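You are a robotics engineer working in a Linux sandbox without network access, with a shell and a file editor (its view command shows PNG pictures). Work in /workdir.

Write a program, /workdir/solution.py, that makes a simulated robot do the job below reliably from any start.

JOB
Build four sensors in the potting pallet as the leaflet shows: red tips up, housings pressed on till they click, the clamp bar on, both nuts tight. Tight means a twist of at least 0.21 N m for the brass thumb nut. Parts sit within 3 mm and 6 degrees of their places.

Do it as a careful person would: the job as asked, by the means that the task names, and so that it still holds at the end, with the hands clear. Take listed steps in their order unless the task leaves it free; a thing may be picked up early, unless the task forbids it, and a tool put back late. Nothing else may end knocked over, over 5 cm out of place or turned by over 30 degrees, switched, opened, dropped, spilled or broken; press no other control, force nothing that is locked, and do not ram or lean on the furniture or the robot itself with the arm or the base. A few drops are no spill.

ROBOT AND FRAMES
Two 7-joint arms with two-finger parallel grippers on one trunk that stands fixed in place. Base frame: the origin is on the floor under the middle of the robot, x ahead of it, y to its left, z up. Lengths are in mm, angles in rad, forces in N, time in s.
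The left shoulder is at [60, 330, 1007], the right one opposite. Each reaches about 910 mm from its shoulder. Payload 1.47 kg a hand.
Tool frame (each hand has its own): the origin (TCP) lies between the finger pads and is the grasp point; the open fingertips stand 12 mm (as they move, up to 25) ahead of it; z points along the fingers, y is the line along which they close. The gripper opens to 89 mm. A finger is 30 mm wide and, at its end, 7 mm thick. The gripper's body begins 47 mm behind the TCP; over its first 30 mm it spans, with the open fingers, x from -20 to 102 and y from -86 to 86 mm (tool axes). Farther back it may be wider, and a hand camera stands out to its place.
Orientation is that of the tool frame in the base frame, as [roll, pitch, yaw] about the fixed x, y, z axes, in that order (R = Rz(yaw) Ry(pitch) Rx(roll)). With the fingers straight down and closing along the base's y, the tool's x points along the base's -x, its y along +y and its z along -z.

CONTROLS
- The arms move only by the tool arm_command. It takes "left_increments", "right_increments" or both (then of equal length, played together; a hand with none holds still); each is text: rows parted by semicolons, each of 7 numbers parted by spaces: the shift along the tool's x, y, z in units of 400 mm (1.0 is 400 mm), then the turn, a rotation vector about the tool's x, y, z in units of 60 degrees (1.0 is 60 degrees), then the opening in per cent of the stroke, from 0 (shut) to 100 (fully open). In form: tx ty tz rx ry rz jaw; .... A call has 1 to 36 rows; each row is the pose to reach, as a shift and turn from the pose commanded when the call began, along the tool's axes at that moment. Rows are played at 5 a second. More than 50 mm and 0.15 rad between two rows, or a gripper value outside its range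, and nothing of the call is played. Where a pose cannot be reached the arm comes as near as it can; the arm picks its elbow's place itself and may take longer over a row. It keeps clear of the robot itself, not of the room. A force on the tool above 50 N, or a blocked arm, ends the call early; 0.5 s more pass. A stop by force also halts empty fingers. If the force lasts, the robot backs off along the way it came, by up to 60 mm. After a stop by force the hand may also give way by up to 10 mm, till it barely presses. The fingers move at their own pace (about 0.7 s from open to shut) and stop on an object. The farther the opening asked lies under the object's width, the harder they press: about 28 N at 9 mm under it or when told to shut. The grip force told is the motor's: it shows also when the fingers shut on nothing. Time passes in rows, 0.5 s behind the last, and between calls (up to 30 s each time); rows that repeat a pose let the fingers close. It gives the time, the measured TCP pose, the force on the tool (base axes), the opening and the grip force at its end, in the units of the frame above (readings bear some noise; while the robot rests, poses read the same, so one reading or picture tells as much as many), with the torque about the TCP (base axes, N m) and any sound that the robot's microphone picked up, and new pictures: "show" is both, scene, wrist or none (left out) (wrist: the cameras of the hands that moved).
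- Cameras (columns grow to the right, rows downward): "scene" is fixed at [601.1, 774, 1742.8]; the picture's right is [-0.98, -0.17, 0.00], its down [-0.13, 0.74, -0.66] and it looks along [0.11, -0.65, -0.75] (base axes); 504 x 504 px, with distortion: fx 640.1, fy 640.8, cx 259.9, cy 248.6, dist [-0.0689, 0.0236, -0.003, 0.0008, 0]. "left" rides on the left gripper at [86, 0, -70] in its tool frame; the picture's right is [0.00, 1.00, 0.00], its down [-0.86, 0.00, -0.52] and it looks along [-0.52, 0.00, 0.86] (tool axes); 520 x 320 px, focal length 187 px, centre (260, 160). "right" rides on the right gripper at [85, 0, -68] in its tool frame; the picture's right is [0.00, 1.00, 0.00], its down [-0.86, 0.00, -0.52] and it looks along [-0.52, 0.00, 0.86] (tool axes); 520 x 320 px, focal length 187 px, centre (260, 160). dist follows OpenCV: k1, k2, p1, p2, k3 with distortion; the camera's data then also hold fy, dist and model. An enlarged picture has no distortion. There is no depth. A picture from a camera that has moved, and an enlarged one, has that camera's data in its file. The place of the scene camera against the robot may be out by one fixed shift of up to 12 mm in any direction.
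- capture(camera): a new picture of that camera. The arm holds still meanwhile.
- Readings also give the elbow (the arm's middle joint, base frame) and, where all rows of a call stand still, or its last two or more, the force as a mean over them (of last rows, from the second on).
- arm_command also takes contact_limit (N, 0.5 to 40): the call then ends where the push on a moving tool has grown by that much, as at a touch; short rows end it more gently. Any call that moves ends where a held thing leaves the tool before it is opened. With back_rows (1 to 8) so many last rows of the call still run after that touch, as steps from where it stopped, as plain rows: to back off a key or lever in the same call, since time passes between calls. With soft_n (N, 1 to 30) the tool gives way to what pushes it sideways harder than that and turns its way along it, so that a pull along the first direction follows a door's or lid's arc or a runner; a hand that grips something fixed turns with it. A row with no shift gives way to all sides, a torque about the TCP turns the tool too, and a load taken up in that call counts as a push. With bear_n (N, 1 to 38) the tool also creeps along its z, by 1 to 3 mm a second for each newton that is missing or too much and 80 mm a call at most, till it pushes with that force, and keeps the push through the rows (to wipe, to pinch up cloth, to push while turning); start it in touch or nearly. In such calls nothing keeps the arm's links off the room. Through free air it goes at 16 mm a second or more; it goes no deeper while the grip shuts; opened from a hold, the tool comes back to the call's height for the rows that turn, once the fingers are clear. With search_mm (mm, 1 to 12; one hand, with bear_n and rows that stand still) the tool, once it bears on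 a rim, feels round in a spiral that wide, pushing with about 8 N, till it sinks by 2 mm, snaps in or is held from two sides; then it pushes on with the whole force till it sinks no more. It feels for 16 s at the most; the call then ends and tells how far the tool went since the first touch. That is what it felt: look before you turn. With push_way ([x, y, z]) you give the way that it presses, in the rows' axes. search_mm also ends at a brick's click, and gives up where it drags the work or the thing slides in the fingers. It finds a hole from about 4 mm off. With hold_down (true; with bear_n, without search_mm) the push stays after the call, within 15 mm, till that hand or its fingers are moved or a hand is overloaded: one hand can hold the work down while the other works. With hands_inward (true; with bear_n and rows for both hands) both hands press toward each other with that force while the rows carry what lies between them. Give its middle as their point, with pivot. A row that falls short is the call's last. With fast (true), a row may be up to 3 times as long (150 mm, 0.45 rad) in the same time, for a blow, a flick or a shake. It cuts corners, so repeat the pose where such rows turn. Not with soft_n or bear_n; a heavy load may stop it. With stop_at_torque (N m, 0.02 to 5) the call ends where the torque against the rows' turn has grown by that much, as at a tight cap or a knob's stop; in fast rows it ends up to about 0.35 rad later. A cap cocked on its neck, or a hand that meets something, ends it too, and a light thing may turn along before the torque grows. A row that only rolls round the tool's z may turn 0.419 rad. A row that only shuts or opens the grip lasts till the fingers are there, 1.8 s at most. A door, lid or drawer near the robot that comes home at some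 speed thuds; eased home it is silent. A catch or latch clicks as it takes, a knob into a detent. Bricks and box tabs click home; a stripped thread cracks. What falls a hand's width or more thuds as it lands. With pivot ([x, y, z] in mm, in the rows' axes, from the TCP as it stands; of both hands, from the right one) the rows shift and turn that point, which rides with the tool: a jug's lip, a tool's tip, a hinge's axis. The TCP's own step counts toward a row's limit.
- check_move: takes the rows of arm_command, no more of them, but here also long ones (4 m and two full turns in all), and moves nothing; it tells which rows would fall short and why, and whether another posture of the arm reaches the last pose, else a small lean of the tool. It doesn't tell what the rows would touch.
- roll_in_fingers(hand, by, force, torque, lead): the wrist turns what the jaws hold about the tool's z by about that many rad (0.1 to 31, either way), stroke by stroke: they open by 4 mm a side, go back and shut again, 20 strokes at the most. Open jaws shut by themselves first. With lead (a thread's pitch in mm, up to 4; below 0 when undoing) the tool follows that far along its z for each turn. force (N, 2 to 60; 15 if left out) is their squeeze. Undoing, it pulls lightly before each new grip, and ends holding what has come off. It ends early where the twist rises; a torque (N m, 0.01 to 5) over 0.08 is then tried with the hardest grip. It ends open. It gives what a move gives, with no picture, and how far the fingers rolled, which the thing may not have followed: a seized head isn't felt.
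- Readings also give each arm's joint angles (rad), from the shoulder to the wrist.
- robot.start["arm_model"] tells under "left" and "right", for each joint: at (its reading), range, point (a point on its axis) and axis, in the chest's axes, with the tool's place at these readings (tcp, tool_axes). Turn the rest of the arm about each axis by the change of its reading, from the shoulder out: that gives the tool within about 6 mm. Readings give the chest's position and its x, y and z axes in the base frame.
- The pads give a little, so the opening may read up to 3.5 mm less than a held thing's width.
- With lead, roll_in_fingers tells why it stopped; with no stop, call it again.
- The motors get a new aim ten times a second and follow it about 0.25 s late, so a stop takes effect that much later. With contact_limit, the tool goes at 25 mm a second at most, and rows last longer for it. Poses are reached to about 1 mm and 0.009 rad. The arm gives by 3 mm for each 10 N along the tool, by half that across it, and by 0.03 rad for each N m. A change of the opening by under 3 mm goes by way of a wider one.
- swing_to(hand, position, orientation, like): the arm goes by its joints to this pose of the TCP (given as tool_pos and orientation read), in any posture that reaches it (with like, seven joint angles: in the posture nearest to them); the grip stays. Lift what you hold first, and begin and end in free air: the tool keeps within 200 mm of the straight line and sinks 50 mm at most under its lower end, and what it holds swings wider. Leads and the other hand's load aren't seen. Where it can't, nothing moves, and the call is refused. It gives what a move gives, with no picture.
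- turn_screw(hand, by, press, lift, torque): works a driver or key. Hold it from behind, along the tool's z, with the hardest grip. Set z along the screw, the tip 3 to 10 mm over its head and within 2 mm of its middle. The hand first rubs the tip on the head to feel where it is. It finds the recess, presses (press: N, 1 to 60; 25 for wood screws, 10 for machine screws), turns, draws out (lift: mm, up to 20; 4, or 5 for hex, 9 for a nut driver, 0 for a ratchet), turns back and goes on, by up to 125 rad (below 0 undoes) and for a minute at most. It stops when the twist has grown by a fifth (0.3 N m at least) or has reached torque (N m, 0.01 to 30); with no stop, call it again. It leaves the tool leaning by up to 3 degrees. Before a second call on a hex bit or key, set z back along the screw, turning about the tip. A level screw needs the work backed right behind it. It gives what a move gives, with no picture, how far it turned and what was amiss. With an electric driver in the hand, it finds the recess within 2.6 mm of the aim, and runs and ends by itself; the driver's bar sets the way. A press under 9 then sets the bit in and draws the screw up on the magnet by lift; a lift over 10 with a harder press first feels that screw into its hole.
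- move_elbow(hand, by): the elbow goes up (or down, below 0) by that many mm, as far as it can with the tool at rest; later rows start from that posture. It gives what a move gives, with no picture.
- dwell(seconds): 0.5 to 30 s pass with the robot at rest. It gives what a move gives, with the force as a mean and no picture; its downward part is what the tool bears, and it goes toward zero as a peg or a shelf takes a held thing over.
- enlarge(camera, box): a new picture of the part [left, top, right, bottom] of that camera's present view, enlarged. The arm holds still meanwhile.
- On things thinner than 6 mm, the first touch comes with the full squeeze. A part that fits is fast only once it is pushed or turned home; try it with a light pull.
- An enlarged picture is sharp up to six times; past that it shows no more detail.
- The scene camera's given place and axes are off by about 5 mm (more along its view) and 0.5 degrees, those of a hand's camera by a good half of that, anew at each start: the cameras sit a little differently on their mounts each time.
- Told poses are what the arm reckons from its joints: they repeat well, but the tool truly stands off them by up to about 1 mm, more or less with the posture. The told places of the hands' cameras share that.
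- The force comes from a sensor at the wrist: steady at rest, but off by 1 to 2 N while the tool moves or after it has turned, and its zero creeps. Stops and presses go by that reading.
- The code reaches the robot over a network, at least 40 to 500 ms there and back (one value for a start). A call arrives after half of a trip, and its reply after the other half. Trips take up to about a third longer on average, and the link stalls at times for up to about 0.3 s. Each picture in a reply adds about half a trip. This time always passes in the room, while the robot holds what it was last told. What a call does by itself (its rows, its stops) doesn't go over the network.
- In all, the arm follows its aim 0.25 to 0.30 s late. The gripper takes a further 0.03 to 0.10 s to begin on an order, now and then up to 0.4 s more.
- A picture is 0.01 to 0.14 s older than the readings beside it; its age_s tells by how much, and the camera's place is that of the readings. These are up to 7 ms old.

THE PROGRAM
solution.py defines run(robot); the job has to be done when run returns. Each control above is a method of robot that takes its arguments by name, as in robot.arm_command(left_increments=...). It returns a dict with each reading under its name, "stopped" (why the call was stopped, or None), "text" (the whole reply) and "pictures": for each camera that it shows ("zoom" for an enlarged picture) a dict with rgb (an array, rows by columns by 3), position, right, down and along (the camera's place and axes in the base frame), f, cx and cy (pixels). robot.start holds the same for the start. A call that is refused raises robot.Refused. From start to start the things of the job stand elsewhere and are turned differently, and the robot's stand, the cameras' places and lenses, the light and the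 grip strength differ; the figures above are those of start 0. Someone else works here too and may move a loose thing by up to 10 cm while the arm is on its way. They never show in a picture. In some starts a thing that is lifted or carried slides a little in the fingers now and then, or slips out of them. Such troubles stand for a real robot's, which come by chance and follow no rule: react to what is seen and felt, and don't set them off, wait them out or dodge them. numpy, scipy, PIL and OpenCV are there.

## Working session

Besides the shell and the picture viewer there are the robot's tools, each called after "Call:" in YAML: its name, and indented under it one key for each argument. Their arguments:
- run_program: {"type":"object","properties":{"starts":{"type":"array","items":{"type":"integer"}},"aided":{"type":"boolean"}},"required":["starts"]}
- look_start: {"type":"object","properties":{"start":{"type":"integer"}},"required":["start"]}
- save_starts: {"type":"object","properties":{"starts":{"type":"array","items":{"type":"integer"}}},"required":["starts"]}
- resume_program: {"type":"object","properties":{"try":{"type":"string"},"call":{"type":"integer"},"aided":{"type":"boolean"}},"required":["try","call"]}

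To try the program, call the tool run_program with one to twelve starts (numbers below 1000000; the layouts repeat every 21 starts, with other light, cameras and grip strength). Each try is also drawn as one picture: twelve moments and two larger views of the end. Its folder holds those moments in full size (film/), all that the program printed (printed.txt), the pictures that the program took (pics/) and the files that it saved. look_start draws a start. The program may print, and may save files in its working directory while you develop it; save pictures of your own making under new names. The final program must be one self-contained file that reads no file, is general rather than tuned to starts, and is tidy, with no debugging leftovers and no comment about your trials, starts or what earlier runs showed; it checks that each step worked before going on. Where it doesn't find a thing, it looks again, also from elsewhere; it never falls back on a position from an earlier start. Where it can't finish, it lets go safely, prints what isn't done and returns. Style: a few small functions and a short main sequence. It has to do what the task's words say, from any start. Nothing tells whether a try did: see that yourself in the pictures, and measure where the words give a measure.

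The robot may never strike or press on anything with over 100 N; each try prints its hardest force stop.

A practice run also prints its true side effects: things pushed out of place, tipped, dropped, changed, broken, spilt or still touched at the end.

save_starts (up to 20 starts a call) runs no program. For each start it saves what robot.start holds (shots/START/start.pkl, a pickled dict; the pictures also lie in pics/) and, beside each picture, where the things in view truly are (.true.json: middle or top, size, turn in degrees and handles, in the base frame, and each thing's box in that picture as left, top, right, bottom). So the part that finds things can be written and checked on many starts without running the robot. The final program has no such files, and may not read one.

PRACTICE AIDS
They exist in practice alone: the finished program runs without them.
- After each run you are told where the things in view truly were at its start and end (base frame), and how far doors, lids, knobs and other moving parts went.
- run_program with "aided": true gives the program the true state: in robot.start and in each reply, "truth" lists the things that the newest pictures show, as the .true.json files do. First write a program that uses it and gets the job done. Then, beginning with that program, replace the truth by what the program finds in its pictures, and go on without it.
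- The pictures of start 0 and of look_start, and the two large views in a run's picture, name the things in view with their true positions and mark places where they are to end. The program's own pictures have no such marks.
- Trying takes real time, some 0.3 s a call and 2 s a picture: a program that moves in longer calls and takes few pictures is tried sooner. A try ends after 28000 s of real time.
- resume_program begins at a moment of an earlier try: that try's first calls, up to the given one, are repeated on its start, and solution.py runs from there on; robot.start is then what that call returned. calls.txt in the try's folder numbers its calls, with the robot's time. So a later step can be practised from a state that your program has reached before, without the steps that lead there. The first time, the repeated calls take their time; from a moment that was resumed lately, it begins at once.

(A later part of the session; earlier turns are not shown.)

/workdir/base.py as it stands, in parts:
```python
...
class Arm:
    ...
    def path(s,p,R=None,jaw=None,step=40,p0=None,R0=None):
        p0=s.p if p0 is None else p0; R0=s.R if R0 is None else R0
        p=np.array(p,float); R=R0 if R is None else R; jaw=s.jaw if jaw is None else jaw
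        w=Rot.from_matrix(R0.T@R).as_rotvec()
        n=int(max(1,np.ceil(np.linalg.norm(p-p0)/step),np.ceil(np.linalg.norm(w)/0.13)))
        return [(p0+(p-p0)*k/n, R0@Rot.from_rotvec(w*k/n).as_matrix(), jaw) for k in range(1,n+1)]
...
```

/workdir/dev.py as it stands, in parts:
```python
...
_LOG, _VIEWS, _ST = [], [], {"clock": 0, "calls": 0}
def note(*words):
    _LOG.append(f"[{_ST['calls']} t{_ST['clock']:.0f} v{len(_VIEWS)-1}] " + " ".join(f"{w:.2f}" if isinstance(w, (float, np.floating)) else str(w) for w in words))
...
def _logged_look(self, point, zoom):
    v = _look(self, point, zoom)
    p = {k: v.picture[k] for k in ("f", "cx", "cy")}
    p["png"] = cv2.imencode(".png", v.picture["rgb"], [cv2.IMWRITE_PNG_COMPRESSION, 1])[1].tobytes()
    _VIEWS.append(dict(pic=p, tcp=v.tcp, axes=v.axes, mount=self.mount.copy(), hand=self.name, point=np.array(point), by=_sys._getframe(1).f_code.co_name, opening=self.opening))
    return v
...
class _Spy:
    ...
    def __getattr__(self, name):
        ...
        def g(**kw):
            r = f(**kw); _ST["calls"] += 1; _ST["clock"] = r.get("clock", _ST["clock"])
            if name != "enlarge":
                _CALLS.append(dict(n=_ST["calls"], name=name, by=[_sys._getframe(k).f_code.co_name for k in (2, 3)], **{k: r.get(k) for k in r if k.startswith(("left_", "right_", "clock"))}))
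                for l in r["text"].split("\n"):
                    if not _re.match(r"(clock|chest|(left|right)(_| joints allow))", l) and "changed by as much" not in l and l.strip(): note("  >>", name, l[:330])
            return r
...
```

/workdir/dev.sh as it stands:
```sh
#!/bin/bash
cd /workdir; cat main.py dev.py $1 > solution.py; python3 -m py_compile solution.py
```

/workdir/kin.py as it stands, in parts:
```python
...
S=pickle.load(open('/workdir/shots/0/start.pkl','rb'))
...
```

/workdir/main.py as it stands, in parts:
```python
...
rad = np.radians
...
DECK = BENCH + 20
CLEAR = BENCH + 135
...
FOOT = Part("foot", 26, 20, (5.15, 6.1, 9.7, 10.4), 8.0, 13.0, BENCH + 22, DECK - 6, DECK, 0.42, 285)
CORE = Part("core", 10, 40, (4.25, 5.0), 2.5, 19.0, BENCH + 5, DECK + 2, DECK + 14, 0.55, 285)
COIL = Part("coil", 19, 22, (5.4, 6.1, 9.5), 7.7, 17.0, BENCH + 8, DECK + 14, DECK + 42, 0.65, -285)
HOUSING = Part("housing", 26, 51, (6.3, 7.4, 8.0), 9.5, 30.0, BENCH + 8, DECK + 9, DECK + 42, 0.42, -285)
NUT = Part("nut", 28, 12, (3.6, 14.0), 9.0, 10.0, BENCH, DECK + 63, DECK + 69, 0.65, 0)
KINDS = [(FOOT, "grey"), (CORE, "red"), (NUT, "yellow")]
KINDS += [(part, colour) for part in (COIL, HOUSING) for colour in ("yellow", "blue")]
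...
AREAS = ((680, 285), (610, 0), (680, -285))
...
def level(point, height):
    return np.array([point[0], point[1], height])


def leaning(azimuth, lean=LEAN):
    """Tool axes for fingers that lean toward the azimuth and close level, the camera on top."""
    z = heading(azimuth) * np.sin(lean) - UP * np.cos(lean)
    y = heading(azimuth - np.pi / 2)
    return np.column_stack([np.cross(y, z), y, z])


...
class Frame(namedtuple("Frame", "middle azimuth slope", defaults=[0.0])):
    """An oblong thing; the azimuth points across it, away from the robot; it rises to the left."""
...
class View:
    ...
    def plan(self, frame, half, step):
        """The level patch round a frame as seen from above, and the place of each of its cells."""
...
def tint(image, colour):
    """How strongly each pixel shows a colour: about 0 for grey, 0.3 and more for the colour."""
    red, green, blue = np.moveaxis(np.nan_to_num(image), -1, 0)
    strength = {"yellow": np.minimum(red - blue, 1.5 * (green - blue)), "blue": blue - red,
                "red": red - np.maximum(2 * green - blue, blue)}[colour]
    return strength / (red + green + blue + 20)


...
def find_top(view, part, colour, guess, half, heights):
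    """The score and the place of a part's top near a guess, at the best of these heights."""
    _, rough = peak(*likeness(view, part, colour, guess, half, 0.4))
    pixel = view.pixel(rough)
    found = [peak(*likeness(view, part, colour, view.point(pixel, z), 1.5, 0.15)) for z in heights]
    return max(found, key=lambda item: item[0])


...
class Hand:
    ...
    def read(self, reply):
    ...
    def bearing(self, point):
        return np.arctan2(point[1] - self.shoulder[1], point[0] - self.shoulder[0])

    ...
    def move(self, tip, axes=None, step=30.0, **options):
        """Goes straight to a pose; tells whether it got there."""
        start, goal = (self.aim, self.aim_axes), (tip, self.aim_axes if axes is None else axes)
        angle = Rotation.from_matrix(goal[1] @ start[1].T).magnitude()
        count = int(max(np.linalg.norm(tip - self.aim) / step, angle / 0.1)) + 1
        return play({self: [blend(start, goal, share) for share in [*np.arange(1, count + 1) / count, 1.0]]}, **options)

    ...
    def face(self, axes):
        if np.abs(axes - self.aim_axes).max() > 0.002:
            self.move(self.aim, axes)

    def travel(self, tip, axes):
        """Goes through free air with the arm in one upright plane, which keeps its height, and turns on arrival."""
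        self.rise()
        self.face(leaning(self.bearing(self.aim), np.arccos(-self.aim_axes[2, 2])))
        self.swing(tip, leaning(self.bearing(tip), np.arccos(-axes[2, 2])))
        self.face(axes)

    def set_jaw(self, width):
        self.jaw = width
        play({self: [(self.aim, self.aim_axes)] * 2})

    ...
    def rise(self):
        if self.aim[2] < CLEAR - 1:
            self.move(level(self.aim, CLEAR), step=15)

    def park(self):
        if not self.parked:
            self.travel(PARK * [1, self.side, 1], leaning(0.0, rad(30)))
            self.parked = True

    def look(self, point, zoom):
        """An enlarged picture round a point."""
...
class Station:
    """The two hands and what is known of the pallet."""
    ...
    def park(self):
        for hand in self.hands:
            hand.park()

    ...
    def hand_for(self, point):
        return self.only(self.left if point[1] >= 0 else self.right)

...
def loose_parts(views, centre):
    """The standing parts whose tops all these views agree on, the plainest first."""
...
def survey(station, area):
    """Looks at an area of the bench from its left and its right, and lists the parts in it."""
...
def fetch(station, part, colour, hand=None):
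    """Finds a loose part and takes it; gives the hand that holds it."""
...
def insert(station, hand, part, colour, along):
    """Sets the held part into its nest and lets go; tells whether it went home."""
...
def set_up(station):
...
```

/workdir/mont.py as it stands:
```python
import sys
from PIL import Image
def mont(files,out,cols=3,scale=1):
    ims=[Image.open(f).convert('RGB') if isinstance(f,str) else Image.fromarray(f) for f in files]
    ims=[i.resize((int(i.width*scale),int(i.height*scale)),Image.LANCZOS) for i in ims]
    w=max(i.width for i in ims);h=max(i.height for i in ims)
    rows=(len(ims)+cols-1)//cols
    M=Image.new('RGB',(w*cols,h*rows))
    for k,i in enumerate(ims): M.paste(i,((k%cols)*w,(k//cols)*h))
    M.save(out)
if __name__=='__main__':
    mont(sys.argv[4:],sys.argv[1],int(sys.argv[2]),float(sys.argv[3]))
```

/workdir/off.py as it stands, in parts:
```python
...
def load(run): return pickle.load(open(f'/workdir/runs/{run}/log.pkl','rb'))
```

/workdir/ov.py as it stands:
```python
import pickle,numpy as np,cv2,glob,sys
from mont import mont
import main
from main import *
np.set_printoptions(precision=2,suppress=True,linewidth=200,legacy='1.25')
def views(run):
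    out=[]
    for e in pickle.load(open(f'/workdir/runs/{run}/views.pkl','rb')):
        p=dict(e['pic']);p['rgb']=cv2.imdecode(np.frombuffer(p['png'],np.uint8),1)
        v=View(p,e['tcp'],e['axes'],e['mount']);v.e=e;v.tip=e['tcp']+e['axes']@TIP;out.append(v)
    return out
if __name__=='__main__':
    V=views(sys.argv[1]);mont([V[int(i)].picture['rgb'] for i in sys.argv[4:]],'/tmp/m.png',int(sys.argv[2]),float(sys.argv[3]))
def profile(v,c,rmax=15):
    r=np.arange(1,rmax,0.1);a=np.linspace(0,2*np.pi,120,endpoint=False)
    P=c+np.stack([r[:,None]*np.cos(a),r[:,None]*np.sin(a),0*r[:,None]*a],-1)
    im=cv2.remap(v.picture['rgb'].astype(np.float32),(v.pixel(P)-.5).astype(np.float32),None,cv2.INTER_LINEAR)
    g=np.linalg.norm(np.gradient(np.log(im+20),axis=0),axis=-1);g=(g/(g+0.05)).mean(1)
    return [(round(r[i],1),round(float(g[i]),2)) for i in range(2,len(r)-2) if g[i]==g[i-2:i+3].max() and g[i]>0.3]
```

```bash
cd /workdir && for s in 12 13 16; do echo == $s; sed -n '/STEP fitting nut 1/,$p' runs/023_start$s/log.txt | grep -v stroke | cut -c1-200; done; echo == 14;  sed -n '1,200p' runs/023_start14/log.txt | cut -c1-220
```

```text
== 12
[562 t1038 v101] STEP fitting nut 1
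[567 t1046 v103] survey (610, 0) nuty:1.05@602,14,740 foog:0.71@626,199,740
[570 t1061 v104] pick nut yellow 0.54 [602.09  13.36 752.  ] [ 0.05 -0.59 -0.  ] 0.00
[573 t1069 v104] gripped 27.40 [ 0.16  0.55 -9.79] [ 0.  -0.1  0.2] 28.00
[577 t1076 v105] pallet 4 [732.52  12.47 760.  ] 5.91 0.30
[580 t1080 v106] in hand nut 0.06 [-0.43 -1.47  2.  ] 26.60
[592 t1107 v108] survey (610, 0) nuty:1.06@603,13,740 foog:0.71@626,199,740 foog:0.60@626,186,762 nuty:0.51@577,-55,740
[595 t1120 v109] pick nut yellow 0.54 [602.38  12.14 752.  ] [-0.65 -0.88 -0.  ] 0.00
[598 t1128 v109] gripped 27.40 [  0.26   0.06 -10.21] [0.1 0.3 0.2] 27.80
[602 t1136 v110] pallet 4 [732.55  12.13 760.  ] 5.86 0.23
[605 t1140 v111] in hand nut 0.39 [ 0.01 -0.68 -3.  ] 27.40
[607 t1146 v111] lowered -3.90 [ 0.  -0.4  0.5] False
[613 t1154 v112] seen nut 0.62 [-0.33 -0.06 -0.  ]
[616 t1159 v113] pallet 4 [732.12  11.66 760.  ] 6.05 0.12
[653 t1330 v113]   >> arm_command stopped in row 14 (left hand): the torque grew by the amount asked; the commanded pose is now the measured one
[656 t1336 v113] STEP fitting nut 2
[663 t1348 v115] survey (680, 285) foog:0.74@623,331,740 foog:0.73@625,287,740 foog:0.73@628,198,740 foog:0.72@626,242,740
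[669 t1366 v117] survey (680, -285)
[675 t1383 v119] survey (610, 0) foog:0.73@626,199,740 foog:0.58@626,186,762
[680 t1398 v121] survey (680, 285) foog:0.74@628,199,740 foog:0.74@623,331,740 foog:0.74@625,287,740 foog:0.71@626,243,740
[686 t1414 v123] survey (680, -285)
== 13
[466 t915 v87] STEP fitting nut 1
[471 t921 v89] survey (610, 0) nuty:1.14@656,75,740 nuty:1.06@580,15,740
[474 t936 v90] pick nut yellow 0.48 [656.48  74.06 752.  ] [ 0.03 -1.14 -0.  ] 0.00
[477 t945 v90] gripped 27.20 [ -0.17  -0.19 -10.  ] [ 0.2 -0.1  0.3] 28.10
[481 t952 v91] pallet 4 [749.51  11.7  760.  ] 6.64 0.07
[484 t956 v92] in hand nut 0.52 [ 0.68 -0.47 -2.  ] 27.20
[486 t962 v92] lowered -2.31 [ 0.5 -0.4  0.5] False
[492 t971 v93] seen nut 0.52 [-1.33  0.25 -0.  ]
[495 t977 v94] pallet 4 [749.39  12.43 760.  ] 6.76 0.11
[532 t1143 v94]   >> arm_command stopped in row 13 (left hand): the torque grew by the amount asked; the commanded pose is now the measured one
[535 t1150 v94] STEP fitting nut 2
[540 t1160 v95] pick nut yellow 0.56 [581.48  15.23 752.  ] [ 1.55  0.06 -0.  ] 0.00
[543 t1168 v95] gripped 28.20 [  0.19  -0.36 -10.11] [0.  0.1 0.3] 27.10
[546 t1175 v95]   >> arm_command heard: thud
[547 t1175 v96] pallet 4 [749.19  12.82 760.  ] 6.77 0.05
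[548 t1177 v96]   >> arm_command stopped in row 1 (right hand): the held thing left the tool; the commanded pose is now the measured one
[557 t1193 v98] survey (610, 0)
[562 t1208 v100] survey (680, 285) foog:0.76@617,259,740 foog:0.75@617,303,740 foog:0.75@618,215,740 foog:0.75@617,348,740
[568 t1225 v102] survey (680, -285)
[574 t1242 v104] survey (610, 0)
[579 t1257 v106] survey (680, 285) foog:0.76@617,259,740 foog:0.76@617,303,740 foog:0.75@617,215,740 foog:0.75@616,348,740
[585 t1273 v108] survey (680, -285)
== 16
[484 t890 v87] STEP fitting nut 1
[489 t896 v89] survey (610, 0) nuty:1.20@628,57,740 nuty:1.16@631,-3,740
[492 t909 v90] pick nut yellow 0.48 [628.41  55.8  752.  ] [ 0.59 -1.14 -0.  ] 0.00
[495 t918 v90] gripped 27.60 [ -0.34   0.15 -10.2 ] [0.  0.3 0. ] 21.80
[499 t924 v91] pallet 4 [743.75 -16.95 760.  ] 4.56 0.20
[502 t928 v92] in hand nut 0.18 [ 1.1  -0.31  3.  ] 27.60
[514 t954 v94] survey (610, 0) nuty:1.17@629,55,740 nuty:1.14@632,-5,740
[517 t967 v95] pick nut yellow 0.47 [628.74  55.81 752.  ] [-0.32  0.52  0.  ] 0.00
[520 t975 v95] gripped 27.60 [ -0.18  -0.19 -10.1 ] [-0.1  0.   0.1] 21.70
[524 t982 v96] pallet 4 [743.43 -16.99 760.  ] 4.67 0.10
[527 t986 v97] in hand nut 0.22 [ 1.2  -0.16  3.  ] 27.60
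[539 t1012 v99] survey (610, 0) nuty:1.20@629,57,740 nuty:1.14@632,-4,740 foog:0.50@722,89,762
[542 t1026 v100] pick nut yellow 0.47 [630.03  56.77 752.  ] [ 0.56 -0.25  0.  ] 0.00
[545 t1035 v100] gripped 27.60 [ -0.36  -0.58 -10.3 ] [-0.4  0.   0.5] 22.10
[549 t1042 v101] pallet 4 [743.73 -17.01 760.  ] 4.63 0.17
[552 t1045 v102] in hand nut 0.17 [ 0.93 -0.32  4.  ] 27.60
[564 t1070 v104] survey (610, 0) nuty:1.20@630,57,740 nuty:1.12@632,-4,740
[567 t1084 v105] pick nut yellow 0.47 [630.03  56.36 752.  ] [ 0.39 -0.32  0.  ] 0.00
[570 t1092 v105] gripped 27.60 [  0.08   0.04 -10.09] [-0.2  0.2  0. ] 22.00
[574 t1099 v106] pallet 4 [743.45 -16.68 760.  ] 4.69 0.07
[577 t1103 v107] in hand nut 0.15 [ 0.94 -0.44  4.  ] 27.60
== 14
[0 t0 v-1] STEP finding the pallet
[34 t54 v5] calibrated left [8, 8, 8, 8, 8] [ 4.31  5.37 -4.51  0.12 -0.39 -0.77  0.74 -4.79 -1.13  0.32] 0.05
[68 t101 v11] calibrated right [8, 8, 8, 8, 8] [-3.69 -2.06 -2.11  0.61 -0.    0.61 -2.68  0.88 -1.66 -1.06] 0.07
[74 t112 v12] pallet 8 [707.66  -5.51 760.  ] -5.66 0.09
[76 t116 v12] STEP foot 4
[81 t122 v14] survey (680, 285) foog:1.17@682,281,762 corr:1.13@646,219,745 corr:1.12@595,341,745 corr:1.11@612,300,745 corr:1.10@629,259,745 foog:1.09@649,362,762 foog:1.07@666,322,762 foog:1.04@699,240,762
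[85 t136 v15] pick foot grey 0.38 [682.31 281.   782.  ] [ 0.12 -0.03  0.  ] 15.00
[88 t142 v15] gripped 0.00 [ -0.18  -0.16 -13.2 ] [0. 0. 0.] 21.50
[90 t146 v15] MISSED
[96 t153 v17] survey (680, 285) foog:1.15@658,262,762 corr:1.15@646,218,745 corr:1.14@612,300,745 foog:1.13@649,362,762 corr:1.11@629,259,745 corr:1.08@595,340,745 foog:1.04@666,321,762 foog:0.98@699,240,762
[99 t164 v18] pick foot grey 0.50 [658.   262.58 782.  ] [-0.17  0.59 -0.  ] 0.00
[102 t171 v18] gripped 25.60 [  0.01  -0.76 -13.  ] [0.2 0.1 0.4] 28.20
[107 t178 v19] pallet 8 [707.46  -5.6  760.  ] -5.63 0.33
[110 t182 v20] in hand foot 0.61 [-0.11 -0.32  0.  ] 25.60
[112 t188 v20] lowered 0.18 [0.1 0.1 0.3] False
[116 t193 v21] seen foot 0.38 [ 0.03 -0.17  0.  ]
[116 t193 v21] STEP foot 3
[119 t197 v22] pick foot grey 0.51 [648.95 362.31 782.  ] [0.45 0.61 0.  ] 0.00
[122 t204 v22] gripped 25.60 [ -0.47  -0.58 -12.8 ] [0.  0.6 0.1] 28.10
[127 t211 v23] pallet 8 [707.42  -5.6  760.  ] -5.61 0.26
[130 t215 v24] in hand foot 0.62 [ 0.29 -0.48  0.  ] 25.60
[132 t221 v24] lowered 0.20 [-0.3  0.3  0.5] False
[136 t226 v25] seen foot 0.37 [ 0.48 -0.45 -0.  ]
[136 t226 v25] STEP foot 2
[139 t230 v26] pick foot grey 0.47 [665.7  321.51 782.  ] [-0.27  0.09  0.  ] 0.00
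[142 t237 v26] gripped 25.60 [ -0.09  -0.72 -12.89] [-0.1 -0.3  0.5] 27.80
[147 t244 v27] pallet 8 [707.99  -3.91 760.  ] -5.52 0.07
[150 t248 v28] in hand foot 0.63 [-0.21 -0.21  0.  ] 25.60
[152 t254 v28] lowered 0.01 [ 0.7 -2.4  0.2] False
[156 t258 v29] seen foot 0.38 [-0.38 -1.52 -0.  ]
[156 t258 v29] STEP foot 1
[160 t264 v30] pick foot grey 0.41 [699.3  240.05 782.  ] [0.55 0.24 0.  ] 0.00
[163 t271 v30] gripped 26.00 [  0.04  -0.68 -13.19] [-0.1 -0.2  0.2] 28.30
[165 t275 v30] MISSED
[170 t280 v32] survey (680, 285) corr:1.16@646,219,745 corr:1.11@595,340,745 corr:1.11@629,259,745 corr:1.11@612,300,745
[175 t293 v34] survey (610, 0) nuty:1.09@597,-25,740 nuty:1.04@590,64,740
[181 t308 v36] survey (680, -285) houy:1.34@718,-225,748 houy:1.29@717,-354,748 houb:1.26@718,-268,748 houb:1.19@718,-311,748 coiy:1.10@659,-311,748 coib:1.08@661,-223,748 coiy:1.07@660,-267,748 coib:1.03@659,-354,748 fo
[185 t323 v37] pick foot grey 0.14 [ 780.95 -196.79  760.  ] [ 2.69  2.97 -0.  ] 10.00
[186 t325 v37] MISSED
[193 t333 v39] survey (680, 285) corr:1.15@646,218,745 corr:1.10@629,259,745 corr:1.09@612,300,745 corr:1.06@595,340,745
[198 t347 v41] survey (610, 0) nuty:1.10@597,-25,740 nuty:1.07@591,64,740
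[204 t362 v43] survey (680, -285) houy:1.30@718,-226,748 houy:1.29@717,-354,748 houb:1.25@718,-269,748 houb:1.09@718,-311,748 coiy:1.09@660,-311,748 coib:1.09@661,-224,748 coiy:1.05@660,-268,748 coib:1.04@660,-355,748 fo
[210 t378 v45] survey (680, 285) corr:1.11@646,218,745 corr:1.09@612,300,745 corr:1.08@595,340,745 corr:1.07@629,259,745
[215 t393 v47] survey (610, 0) nuty:1.09@597,-25,740 nuty:1.08@590,65,740
[221 t407 v49] survey (680, -285) houy:1.33@718,-225,748 houy:1.31@717,-354,748 houb:1.25@718,-268,748 houb:1.18@718,-310,748 coiy:1.10@660,-311,748 coib:1.08@661,-224,748 coiy:1.06@660,-267,748 coib:1.02@660,-355,748 fo
```

```bash
cd /workdir && python3 - <<'E'
from ov import *
ims=[]
for run,ids in (('023_start12',(102,106,111)),('023_start16',(92,97,102)),('023_start13',(96,97,98)),('023_start14',(31,32,34))):
    V=views(run); ims+=[V[i].picture['rgb'] for i in ids]
mont(ims,'/tmp/m.png',3,1)
E
grep -E "foot 4|foot 3" -A8 runs/023_start11/log.txt | head -12 | cut -c1-250;  grep -E "STEP foot 3" -A8 runs/023_start12/log.txt | cut -c1-250
```

```text
[76 t132 v12] STEP foot 4
[81 t137 v14] survey (680, 285) corr:1.15@700,276,745 corr:1.15@699,320,745 corr:1.14@704,188,745 corr:1.12@702,231,745 foog:1.04@762,190,762 foog:1.00@756,321,762 foog:0.97@760,234,762 foog:0.93@758,278,762
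[85 t151 v15] pick foot grey 0.34 [762.01 189.63 782.  ] [ 0.18 -0.41 -0.  ] 5.00
[88 t159 v15] gripped 25.70 [ -0.08   0.11 -13.5 ] [-0.1  0.1 -0.1] 27.40
[90 t164 v15]   >> arm_command stopped in row 7 (left hand): the held thing left the tool; the commanded pose is now the measured one
[90 t164 v15] MISSED
[96 t172 v17] survey (680, 285) corr:1.17@701,276,745 corr:1.17@702,232,745 corr:1.14@699,320,745 corr:1.12@704,188,745 foog:1.03@756,322,762 foog:1.03@758,278,762 foog:1.00@759,196,762 foog:0.94@760,234,762
[99 t184 v18] pick foot grey 0.35 [757.22 321.55 782.  ] [0.87 0.04 0.  ] 0.00
[102 t192 v18] gripped 26.10 [ -0.65  -0.17 -13.63] [0.2 0.1 0. ] 27.70
--
[119 t228 v21] STEP foot 3
[122 t233 v22] pick foot grey 0.36 [758.86 277.92 782.  ] [0.46 0.21 0.  ] 0.00
[101 t173 v18] STEP foot 3
[104 t178 v19] pick foot grey 0.57 [683.42 288.63 782.  ] [ 0.68 -0.3  -0.  ] 0.00
[107 t185 v19] gripped 25.60 [  0.35  -0.37 -12.4 ] [-0.1  0.1  0.3] 27.70
[108 t188 v19]   >> arm_command stopped in row 6 (left hand): the held thing left the tool; the commanded pose is now the measured one
[109 t190 v19] MISSED
[115 t197 v21] survey (680, 285) corr:1.02@624,330,745 foog:0.99@686,201,762 foog:0.96@683,288,762 corr:0.96@627,243,745 foog:0.94@684,245,762 corr:0.94@628,199,745 corr:0.92@625,287,745
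[119 t211 v22] pick foot grey 0.52 [686.15 200.48 782.  ] [ 0.55 -0.48  0.  ] 5.00
[122 t219 v22] gripped 25.60 [ -0.17  -0.03 -13.11] [ 0.1 -0.2  0.5] 27.80
[128 t228 v23] pallet 8 [732.22  12.91 760.  ] 6.06 0.16
```

View /tmp/m.png

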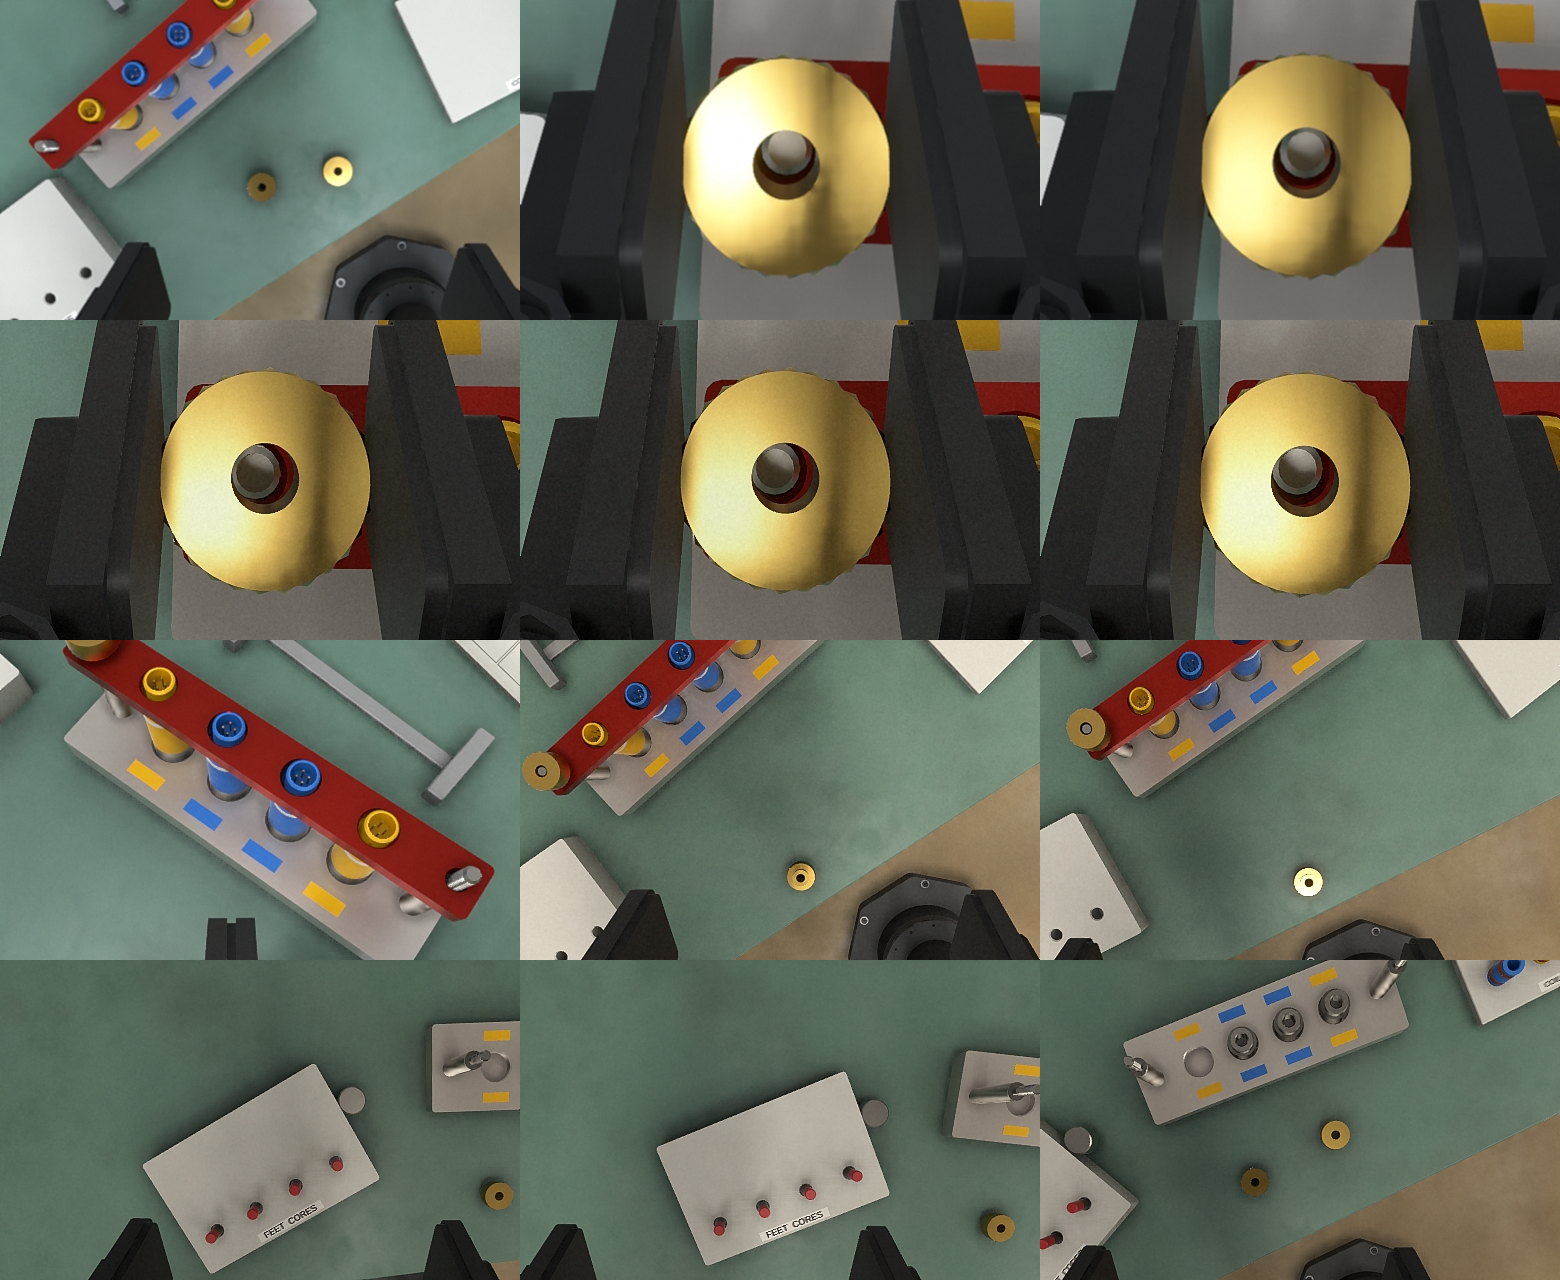

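```bash
cd /workdir
cat kin.py; python3 - <<'E'
import pickle
s=pickle.load(open('/workdir/shots/0/start.pkl','rb'))
for h in ('left','right'):
    m=s['arm_model'][h]; print(h,[ (j['range']) for j in (m['joints'] if isinstance(m,dict) and 'joints' in m else m)] if True else m)
E
```

```text
import numpy as np, pickle
from scipy.spatial.transform import Rotation as Rot
from scipy.optimize import least_squares
S=pickle.load(open('/workdir/shots/0/start.pkl','rb'))
def fk(m,q,all=False):
    R=np.eye(3);t=np.zeros(3);pts=[];axs=[]
    for a,p,q0,qi in zip(m['axis'],m['point'],m['at'],q):
        a=np.array(a);a=a/np.linalg.norm(a);p=np.array(p)
        pts.append(R@p+t+[0,0,1007]);axs.append(R@a)
        Rj=Rot.from_rotvec(a*(qi-q0)).as_matrix()
        t=R@(p-Rj@p)+t;R=R@Rj
    P=R@np.array(m['tcp'])+t+[0,0,1007]; Q=R@np.array(m['tool_axes']).T
    return (P,Q,np.array(pts),np.array(axs)) if all else (P,Q)
def ik(m,P,Q,q0):
    lo,hi=np.array(m['range']).T
    def f(q):
        p,R=fk(m,q)
        return np.r_[p-P,300*Rot.from_matrix(Q.T@R).as_rotvec(),0.05*(q-q0)]
    r=least_squares(f,np.clip(q0,lo+1e-3,hi-1e-3),bounds=(lo,hi))
    return r.x,np.linalg.norm(r.fun[:6])Traceback (most recent call last):
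  File "<stdin>", line 4, in <module>
TypeError: string indices must be integers, not 'str'
```

View /workdir/runs/023_start13/film.png

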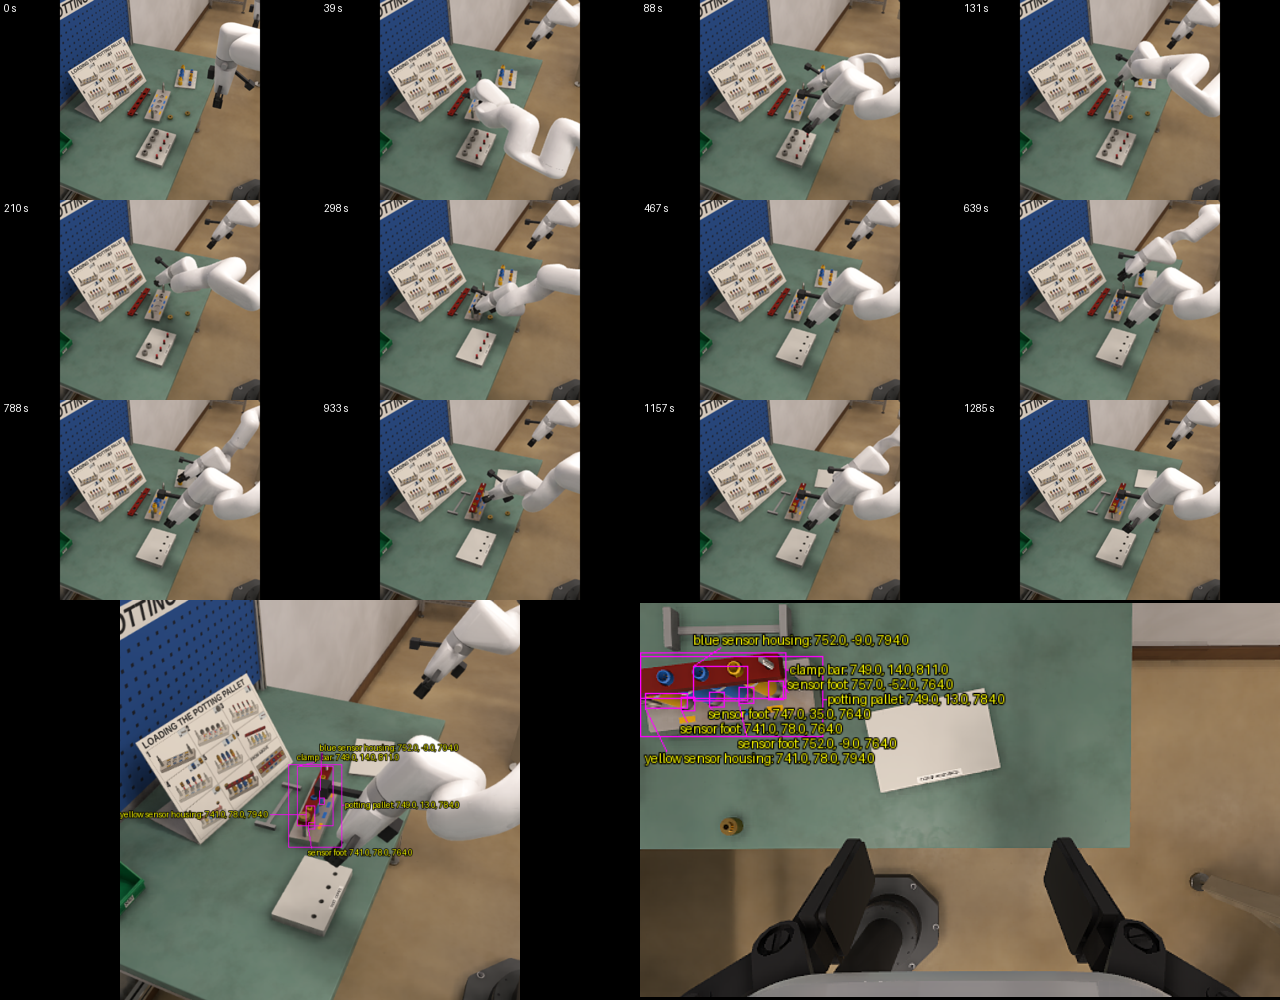

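```bash
cd /workdir && python3 - <<'E'
from kin import *
np.set_printoptions(precision=2,suppress=True,linewidth=200)
for h in ('left','right'):
    m=S['arm_model'][h]; print(h,np.array(m['range']).T)
from ov import *
V=views('023_start13'); ims=[]
for i in (97,98):
    im,pl=V[i].plan(Frame(np.array([610,0,745.]),0),(200,200),1.0); ims.append(np.nan_to_num(im)[::-1,::-1].astype(np.uint8))
V=views('023_start14')
for i in (31,32):
    im,pl=V[i].plan(Frame(np.array([680,285,750.]),0),(200,200),1.0); ims.append(np.nan_to_num(im)[::-1,::-1].astype(np.uint8))
for i in (35,36):
    im,pl=V[i].plan(Frame(np.array([680,-285,750.]),0),(200,200),1.0); ims.append(np.nan_to_num(im)[::-1,::-1].astype(np.uint8))
mont(ims,'/tmp/m.png',3,1.3)
E
grep -h -i nut shots/0/pics/*.true.json shots/0/*.true.json 2>/dev/null | head -3; python3 -c "
import json,glob
for f in glob.glob('/workdir/shots/[0-5]/**/*.true.json',recursive=True):
    d=json.load(open(f))
    for t in (d if isinstance(d,list) else d.get('things',d.values())):
        if any(k in str(t) for k in ('nut','coil','foot')): print(str(t)[:200])
" | sort | uniq | awk '{c[$2 $3]++; if (c[$2 $3]<3) print}'
```

```text
left [[-3.05 -2.02 -3.05 -0.05 -3.05 -1.66 -3.05]
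 [ 3.05  2.06  3.05  3.16  3.05  3.11  3.05]]
right [[-3.05 -2.02 -3.05 -0.05 -3.05 -1.66 -3.05]
 [ 3.05  2.06  3.05  3.16  3.05  3.11  3.05]]
{'name': 'blue coil', 'centre': [584.0, -296.0, 759.0], 'size': [19.0, 19.0, 22.0], 'yaw': -121.0, 'tilt': 0, 'foot_top_z': [748.0, 770.0], 'box': [197, 176, 206, 187]}
{'name': 'blue coil', 'centre': [584.0, -296.0, 759.0], 'size': [19.0, 19.0, 22.0], 'yaw': -121.0, 'tilt': 0, 'foot_top_z': [748.0, 770.0], 'box': [302, 404, 314, 418]}
{'name': 'blue sensor housing', 'centre': [657.0, -288.0, 773.0], 'size': [26.0, 26.0, 51.0], 'yaw': -121.0, 'tilt': 0, 'foot_top_z': [748.0, 799.0], 'box': [202, 196, 214, 214]}
{'name': 'blue sensor housing', 'centre': [657.0, -288.0, 773.0], 'size': [26.0, 26.0, 51.0], 'yaw': -121.0, 'tilt': 0, 'foot_top_z': [748.0, 799.0], 'box': [329, 373, 347, 394]}
{'name': 'clamp bar', 'centre': [850.0, 0.0, 756.0], 'size': [240.0, 30.0, 8.0], 'yaw': -90.0, 'tilt': 0, 'foot_top_z': [752.0, 760.0], 'box': [181, 213, 237, 284]}
{'name': 'clamp bar', 'centre': [850.0, 0.0, 756.0], 'size': [240.0, 30.0, 8.0], 'yaw': -90.0, 'tilt': 0, 'foot_top_z': [752.0, 760.0], 'box': [181, 232, 253, 241]}
{'name': 'potting pallet', 'centre': [733.0, -1.0, 784.0], 'size': [250.0, 80.0, 89.0], 'yaw': -99.0, 'tilt': 0, 'foot_top_z': [740.0, 829.0], 'box': [0, 210, 112, 254]}
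{'name': 'potting pallet', 'centre': [733.0, -1.0, 784.0], 'size': [250.0, 80.0, 89.0], 'yaw': -99.0, 'tilt': 0, 'foot_top_z': [740.0, 829.0], 'box': [217, 215, 297, 340]}
{'name': 'red-tipped core', 'centre': [613.0, 219.0, 765.0], 'size': [10.0, 10.0, 40.0], 'yaw': -91.0, 'tilt': 0, 'foot_top_z': [745.0, 785.0], 'box': [275, 340, 281, 353]}
{'name': 'red-tipped core', 'centre': [613.0, 219.0, 765.0], 'size': [10.0, 10.0, 40.0], 'yaw': -91.0, 'tilt': 0, 'foot_top_z': [745.0, 785.0], 'box': [291, 172, 297, 181]}
{'name': 'sensor foot', 'centre': [671.0, 218.0, 772.0], 'size': [26.0, 26.0, 20.0], 'yaw': -91.0, 'tilt': 0, 'foot_top_z': [762.0, 782.0], 'box': [242, 329, 256, 345]}
{'name': 'sensor foot', 'centre': [671.0, 218.0, 772.0], 'size': [26.0, 26.0, 20.0], 'yaw': -91.0, 'tilt': 0, 'foot_top_z': [762.0, 782.0], 'box': [285, 189, 296, 201]}
{'name': 'yellow coil', 'centre': [607.0, -258.0, 759.0], 'size': [19.0, 19.0, 22.0], 'yaw': -121.0, 'tilt': 0, 'foot_top_z': [748.0, 770.0], 'box': [213, 183, 221, 193]}
{'name': 'yellow coil', 'centre': [607.0, -258.0, 759.0], 'size': [19.0, 19.0, 22.0], 'yaw': -121.0, 'tilt': 0, 'foot_top_z': [748.0, 770.0], 'box': [300, 379, 312, 394]}
{'name': 'yellow sensor housing', 'centre': [634.0, -326.0, 773.0], 'size': [26.0, 26.0, 51.0], 'yaw': -121.0, 'tilt': 0, 'foot_top_z': [748.0, 799.0], 'box': [186, 189, 200, 208]}
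{'name': 'yellow sensor housing', 'centre': [634.0, -326.0, 773.0], 'size': [26.0, 26.0, 51.0], 'yaw': -121.0, 'tilt': 0, 'foot_top_z': [748.0, 799.0], 'box': [333, 398, 351, 418]}
```

View /tmp/m.png

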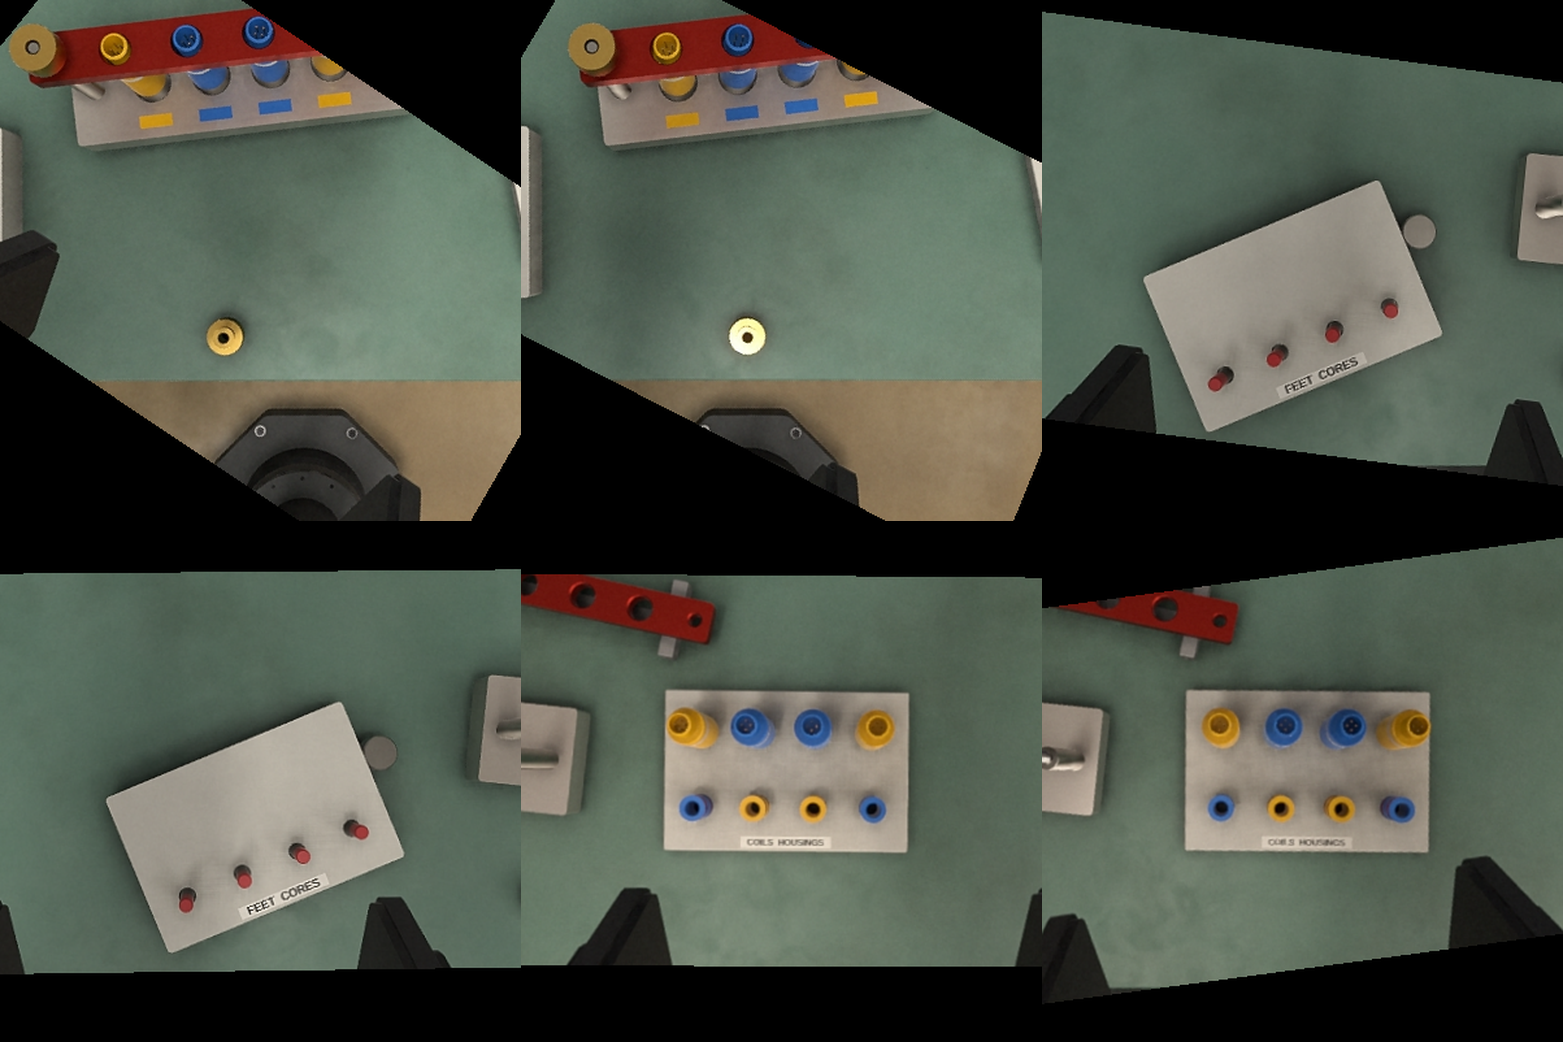

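```bash
cd /workdir && cp main.py main_v4.py && python3 - <<'E'
s=open('main.py').read()
def rep(a,b,n=1):
    global s
    assert s.count(a)==n,(a,s.count(a))
    s=s.replace(a,b)
rep('''    strength = {"yellow": np.minimum(red - blue, 1.5 * (green - blue)), "blue": blue - red,
                "red": red - np.maximum(2 * green - blue, blue)}[colour]
''','''    yellow, glare = np.minimum(red - blue, 1.5 * (green - blue)), 3 * np.maximum(red - 200, 0)
    strength = {"yellow": yellow, "brass": yellow + glare, "blue": blue - red, "green": 4 * (green - red),
                "red": red - np.maximum(2 * green - blue, blue)}[colour]
''')
s=s.replace('NUT, "yellow"','NUT, "brass"')
open('main.py','w').write(s)
E
cat > /tmp/a.py <<'E'
import sys; sys.path.insert(0,'/workdir')
from ov import *
import re,os
for d in sorted(glob.glob('/workdir/runs/02[13]*')+glob.glob('/workdir/runs/017*')):
    run=os.path.basename(d); L=open(d+'/log.txt').read()
    if 'pick nut' not in L: continue
    V=views(run); out=run[4:]
    for l in L.split('\n'):
        m=re.match(r'\[\d+ t\d+ v(\d+)\] (pick nut|in hand nut|seen nut|survey \(610)',l)
        if not m: continue
        v=V[int(m[1])];g=v.e['point']
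        if m[2][0]=='p': out+=' p%.2f'%find_top(v,NUT,'brass',g,14,[g[2]])[0]
        elif m[2][0]=='i':
            sc,t=find_top(v,NUT,'brass',g,12,g[2]+np.arange(-12,9.1)); out+=' h%.2f(%.0f)'%(sc,t[2]-g[2])
        elif m[2][:2]=='se': out+=' s%.2f'%find_top(v,NUT,'brass',g,4,[g[2]])[0]
        elif '[' not in out: out+=' '+str([round(float(i.score),2) for i in loose_parts([V[int(m[1])-1],v],np.array([610,0,DECK])) if i.part is NUT])
    print(out)
E
python3 /tmp/a.py
```

```text
start0 [1.11, 1.04] p0.43 h0.57(-3) s0.30 p0.62 p0.57 h0.48(-8) s0.30 s0.54 s0.54
start5 [1.16, 1.11] p0.56 h0.55(-3) s0.33 p0.49 h0.56(-3) s0.27 s0.59 s0.50
start8 [1.1, 1.08] p0.38 h0.58(-3) s0.28 p0.49 h0.43(-3) s0.23 s0.50 s0.51
start9 [1.1, 1.09] p0.51 h0.55(-3) s0.27 p0.57 h0.62(-3) s0.29 s-0.00
start11 [1.1, 1.06] p0.42 h0.55(-3) s0.52 p0.55 h0.49(-2) s0.55
start12 [1.15, 1.05] p0.54 h0.48(-9) p0.54 h0.60(-3) s0.62
start13 [1.14, 1.06] p0.48 h0.52(-2) s0.52 p0.56
start15 [1.06, 1.01] p0.51 h0.61(-2) s0.58 p0.39 h0.47(-3) s0.46
start16 [1.2, 1.16] p0.48 h0.53(-3) p0.47 h0.50(-3) p0.47 h0.48(-3) p0.47 h0.54(-3)
start19 [1.15, 1.07] p0.42 h0.61(-2) s0.54 p0.55 h0.53(-3) s0.54
```

```bash
cd /workdir && python3 - <<'E'
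s=open('dev.py').read()
s=s.replace('''r = f(**kw); _ST["calls"] += 1;''','''r = f(**kw); _ST["truth"] = r.get("truth"); _ST["calls"] += 1;''')
s=s.replace('opening=self.opening))','opening=self.opening, truth=_ST.get("truth")))')
open('dev.py','w').write(s)
E
cat > t11.py <<'E'
def drop(st, part, colour, spot, lean, height, dev=0):
    h = fetch(st, part, colour)
    if spot is None: spot = h.aim + [0, 0, 0]
    spot = level(spot, height)
    h.travel(level(spot, CLEAR), leaning(h.bearing(spot), rad(45)))
    h.move(level(spot, CLEAR), leaning(h.bearing(spot) + rad(dev), rad(lean)))
    h.move(spot)
    note("NOTE drop", part.name, h.tip - spot, h.joints)
    h.set_jaw(60); h.rise()
    h.face(leaning(h.bearing(spot), rad(30)))

def trial(robot):
    st = Station(robot); set_up(st)
    rng = np.random.default_rng(int(abs(st.pallet.middle[0] * 1000)) % 1000)
    r = lambda a: rng.uniform(-a, a)
    drop(st, FOOT, "grey", [600 + r(20), 110 + r(20)], -35, 800, -60)
    drop(st, FOOT, "grey", None, 20, 875)
    drop(st, CORE, "red", [590 + r(20), 40 + r(20)], 10, 850)
    drop(st, COIL, "blue", [610 + r(20), -40 + r(20)], -35, 800, 60)
    drop(st, HOUSING, "yellow", [600 + r(20), -110 + r(20)], 10, 850)
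    drop(st, COIL, "yellow", None, 20, 875)
    drop(st, NUT, "brass", [620 + r(20), r(60)], -35, 830, 0 * 60)
    st.seen.clear()
    things = []
    for area in AREAS + ((820, 0),):
        survey(st, area)
        for t in _ST["truth"]:
            if t.get("tilt", 0) > 5 and not any(t["centre"] == u["centre"] for u in things): things.append(t)
    for t in things:
        print(t["name"], t["centre"], t["tilt"], t["yaw"], t["foot_top_z"])
        p = np.array(t["centre"]); h = st.hand_for(p)
        h.travel(level(p, CLEAR), leaning(h.bearing(p))); h.set_jaw(89)
        h.look(p, 4)
    st.park()
E
sed -i 's/drop(st, NUT, "brass", \[620 + r(20), r(60)\], -35, 830, 0 \* 60)/drop(st, NUT, "brass", [600 + r(20), r(60)], 5, 875)/' t11.py; ./dev.sh t11.py
```

```text
(no output)
```

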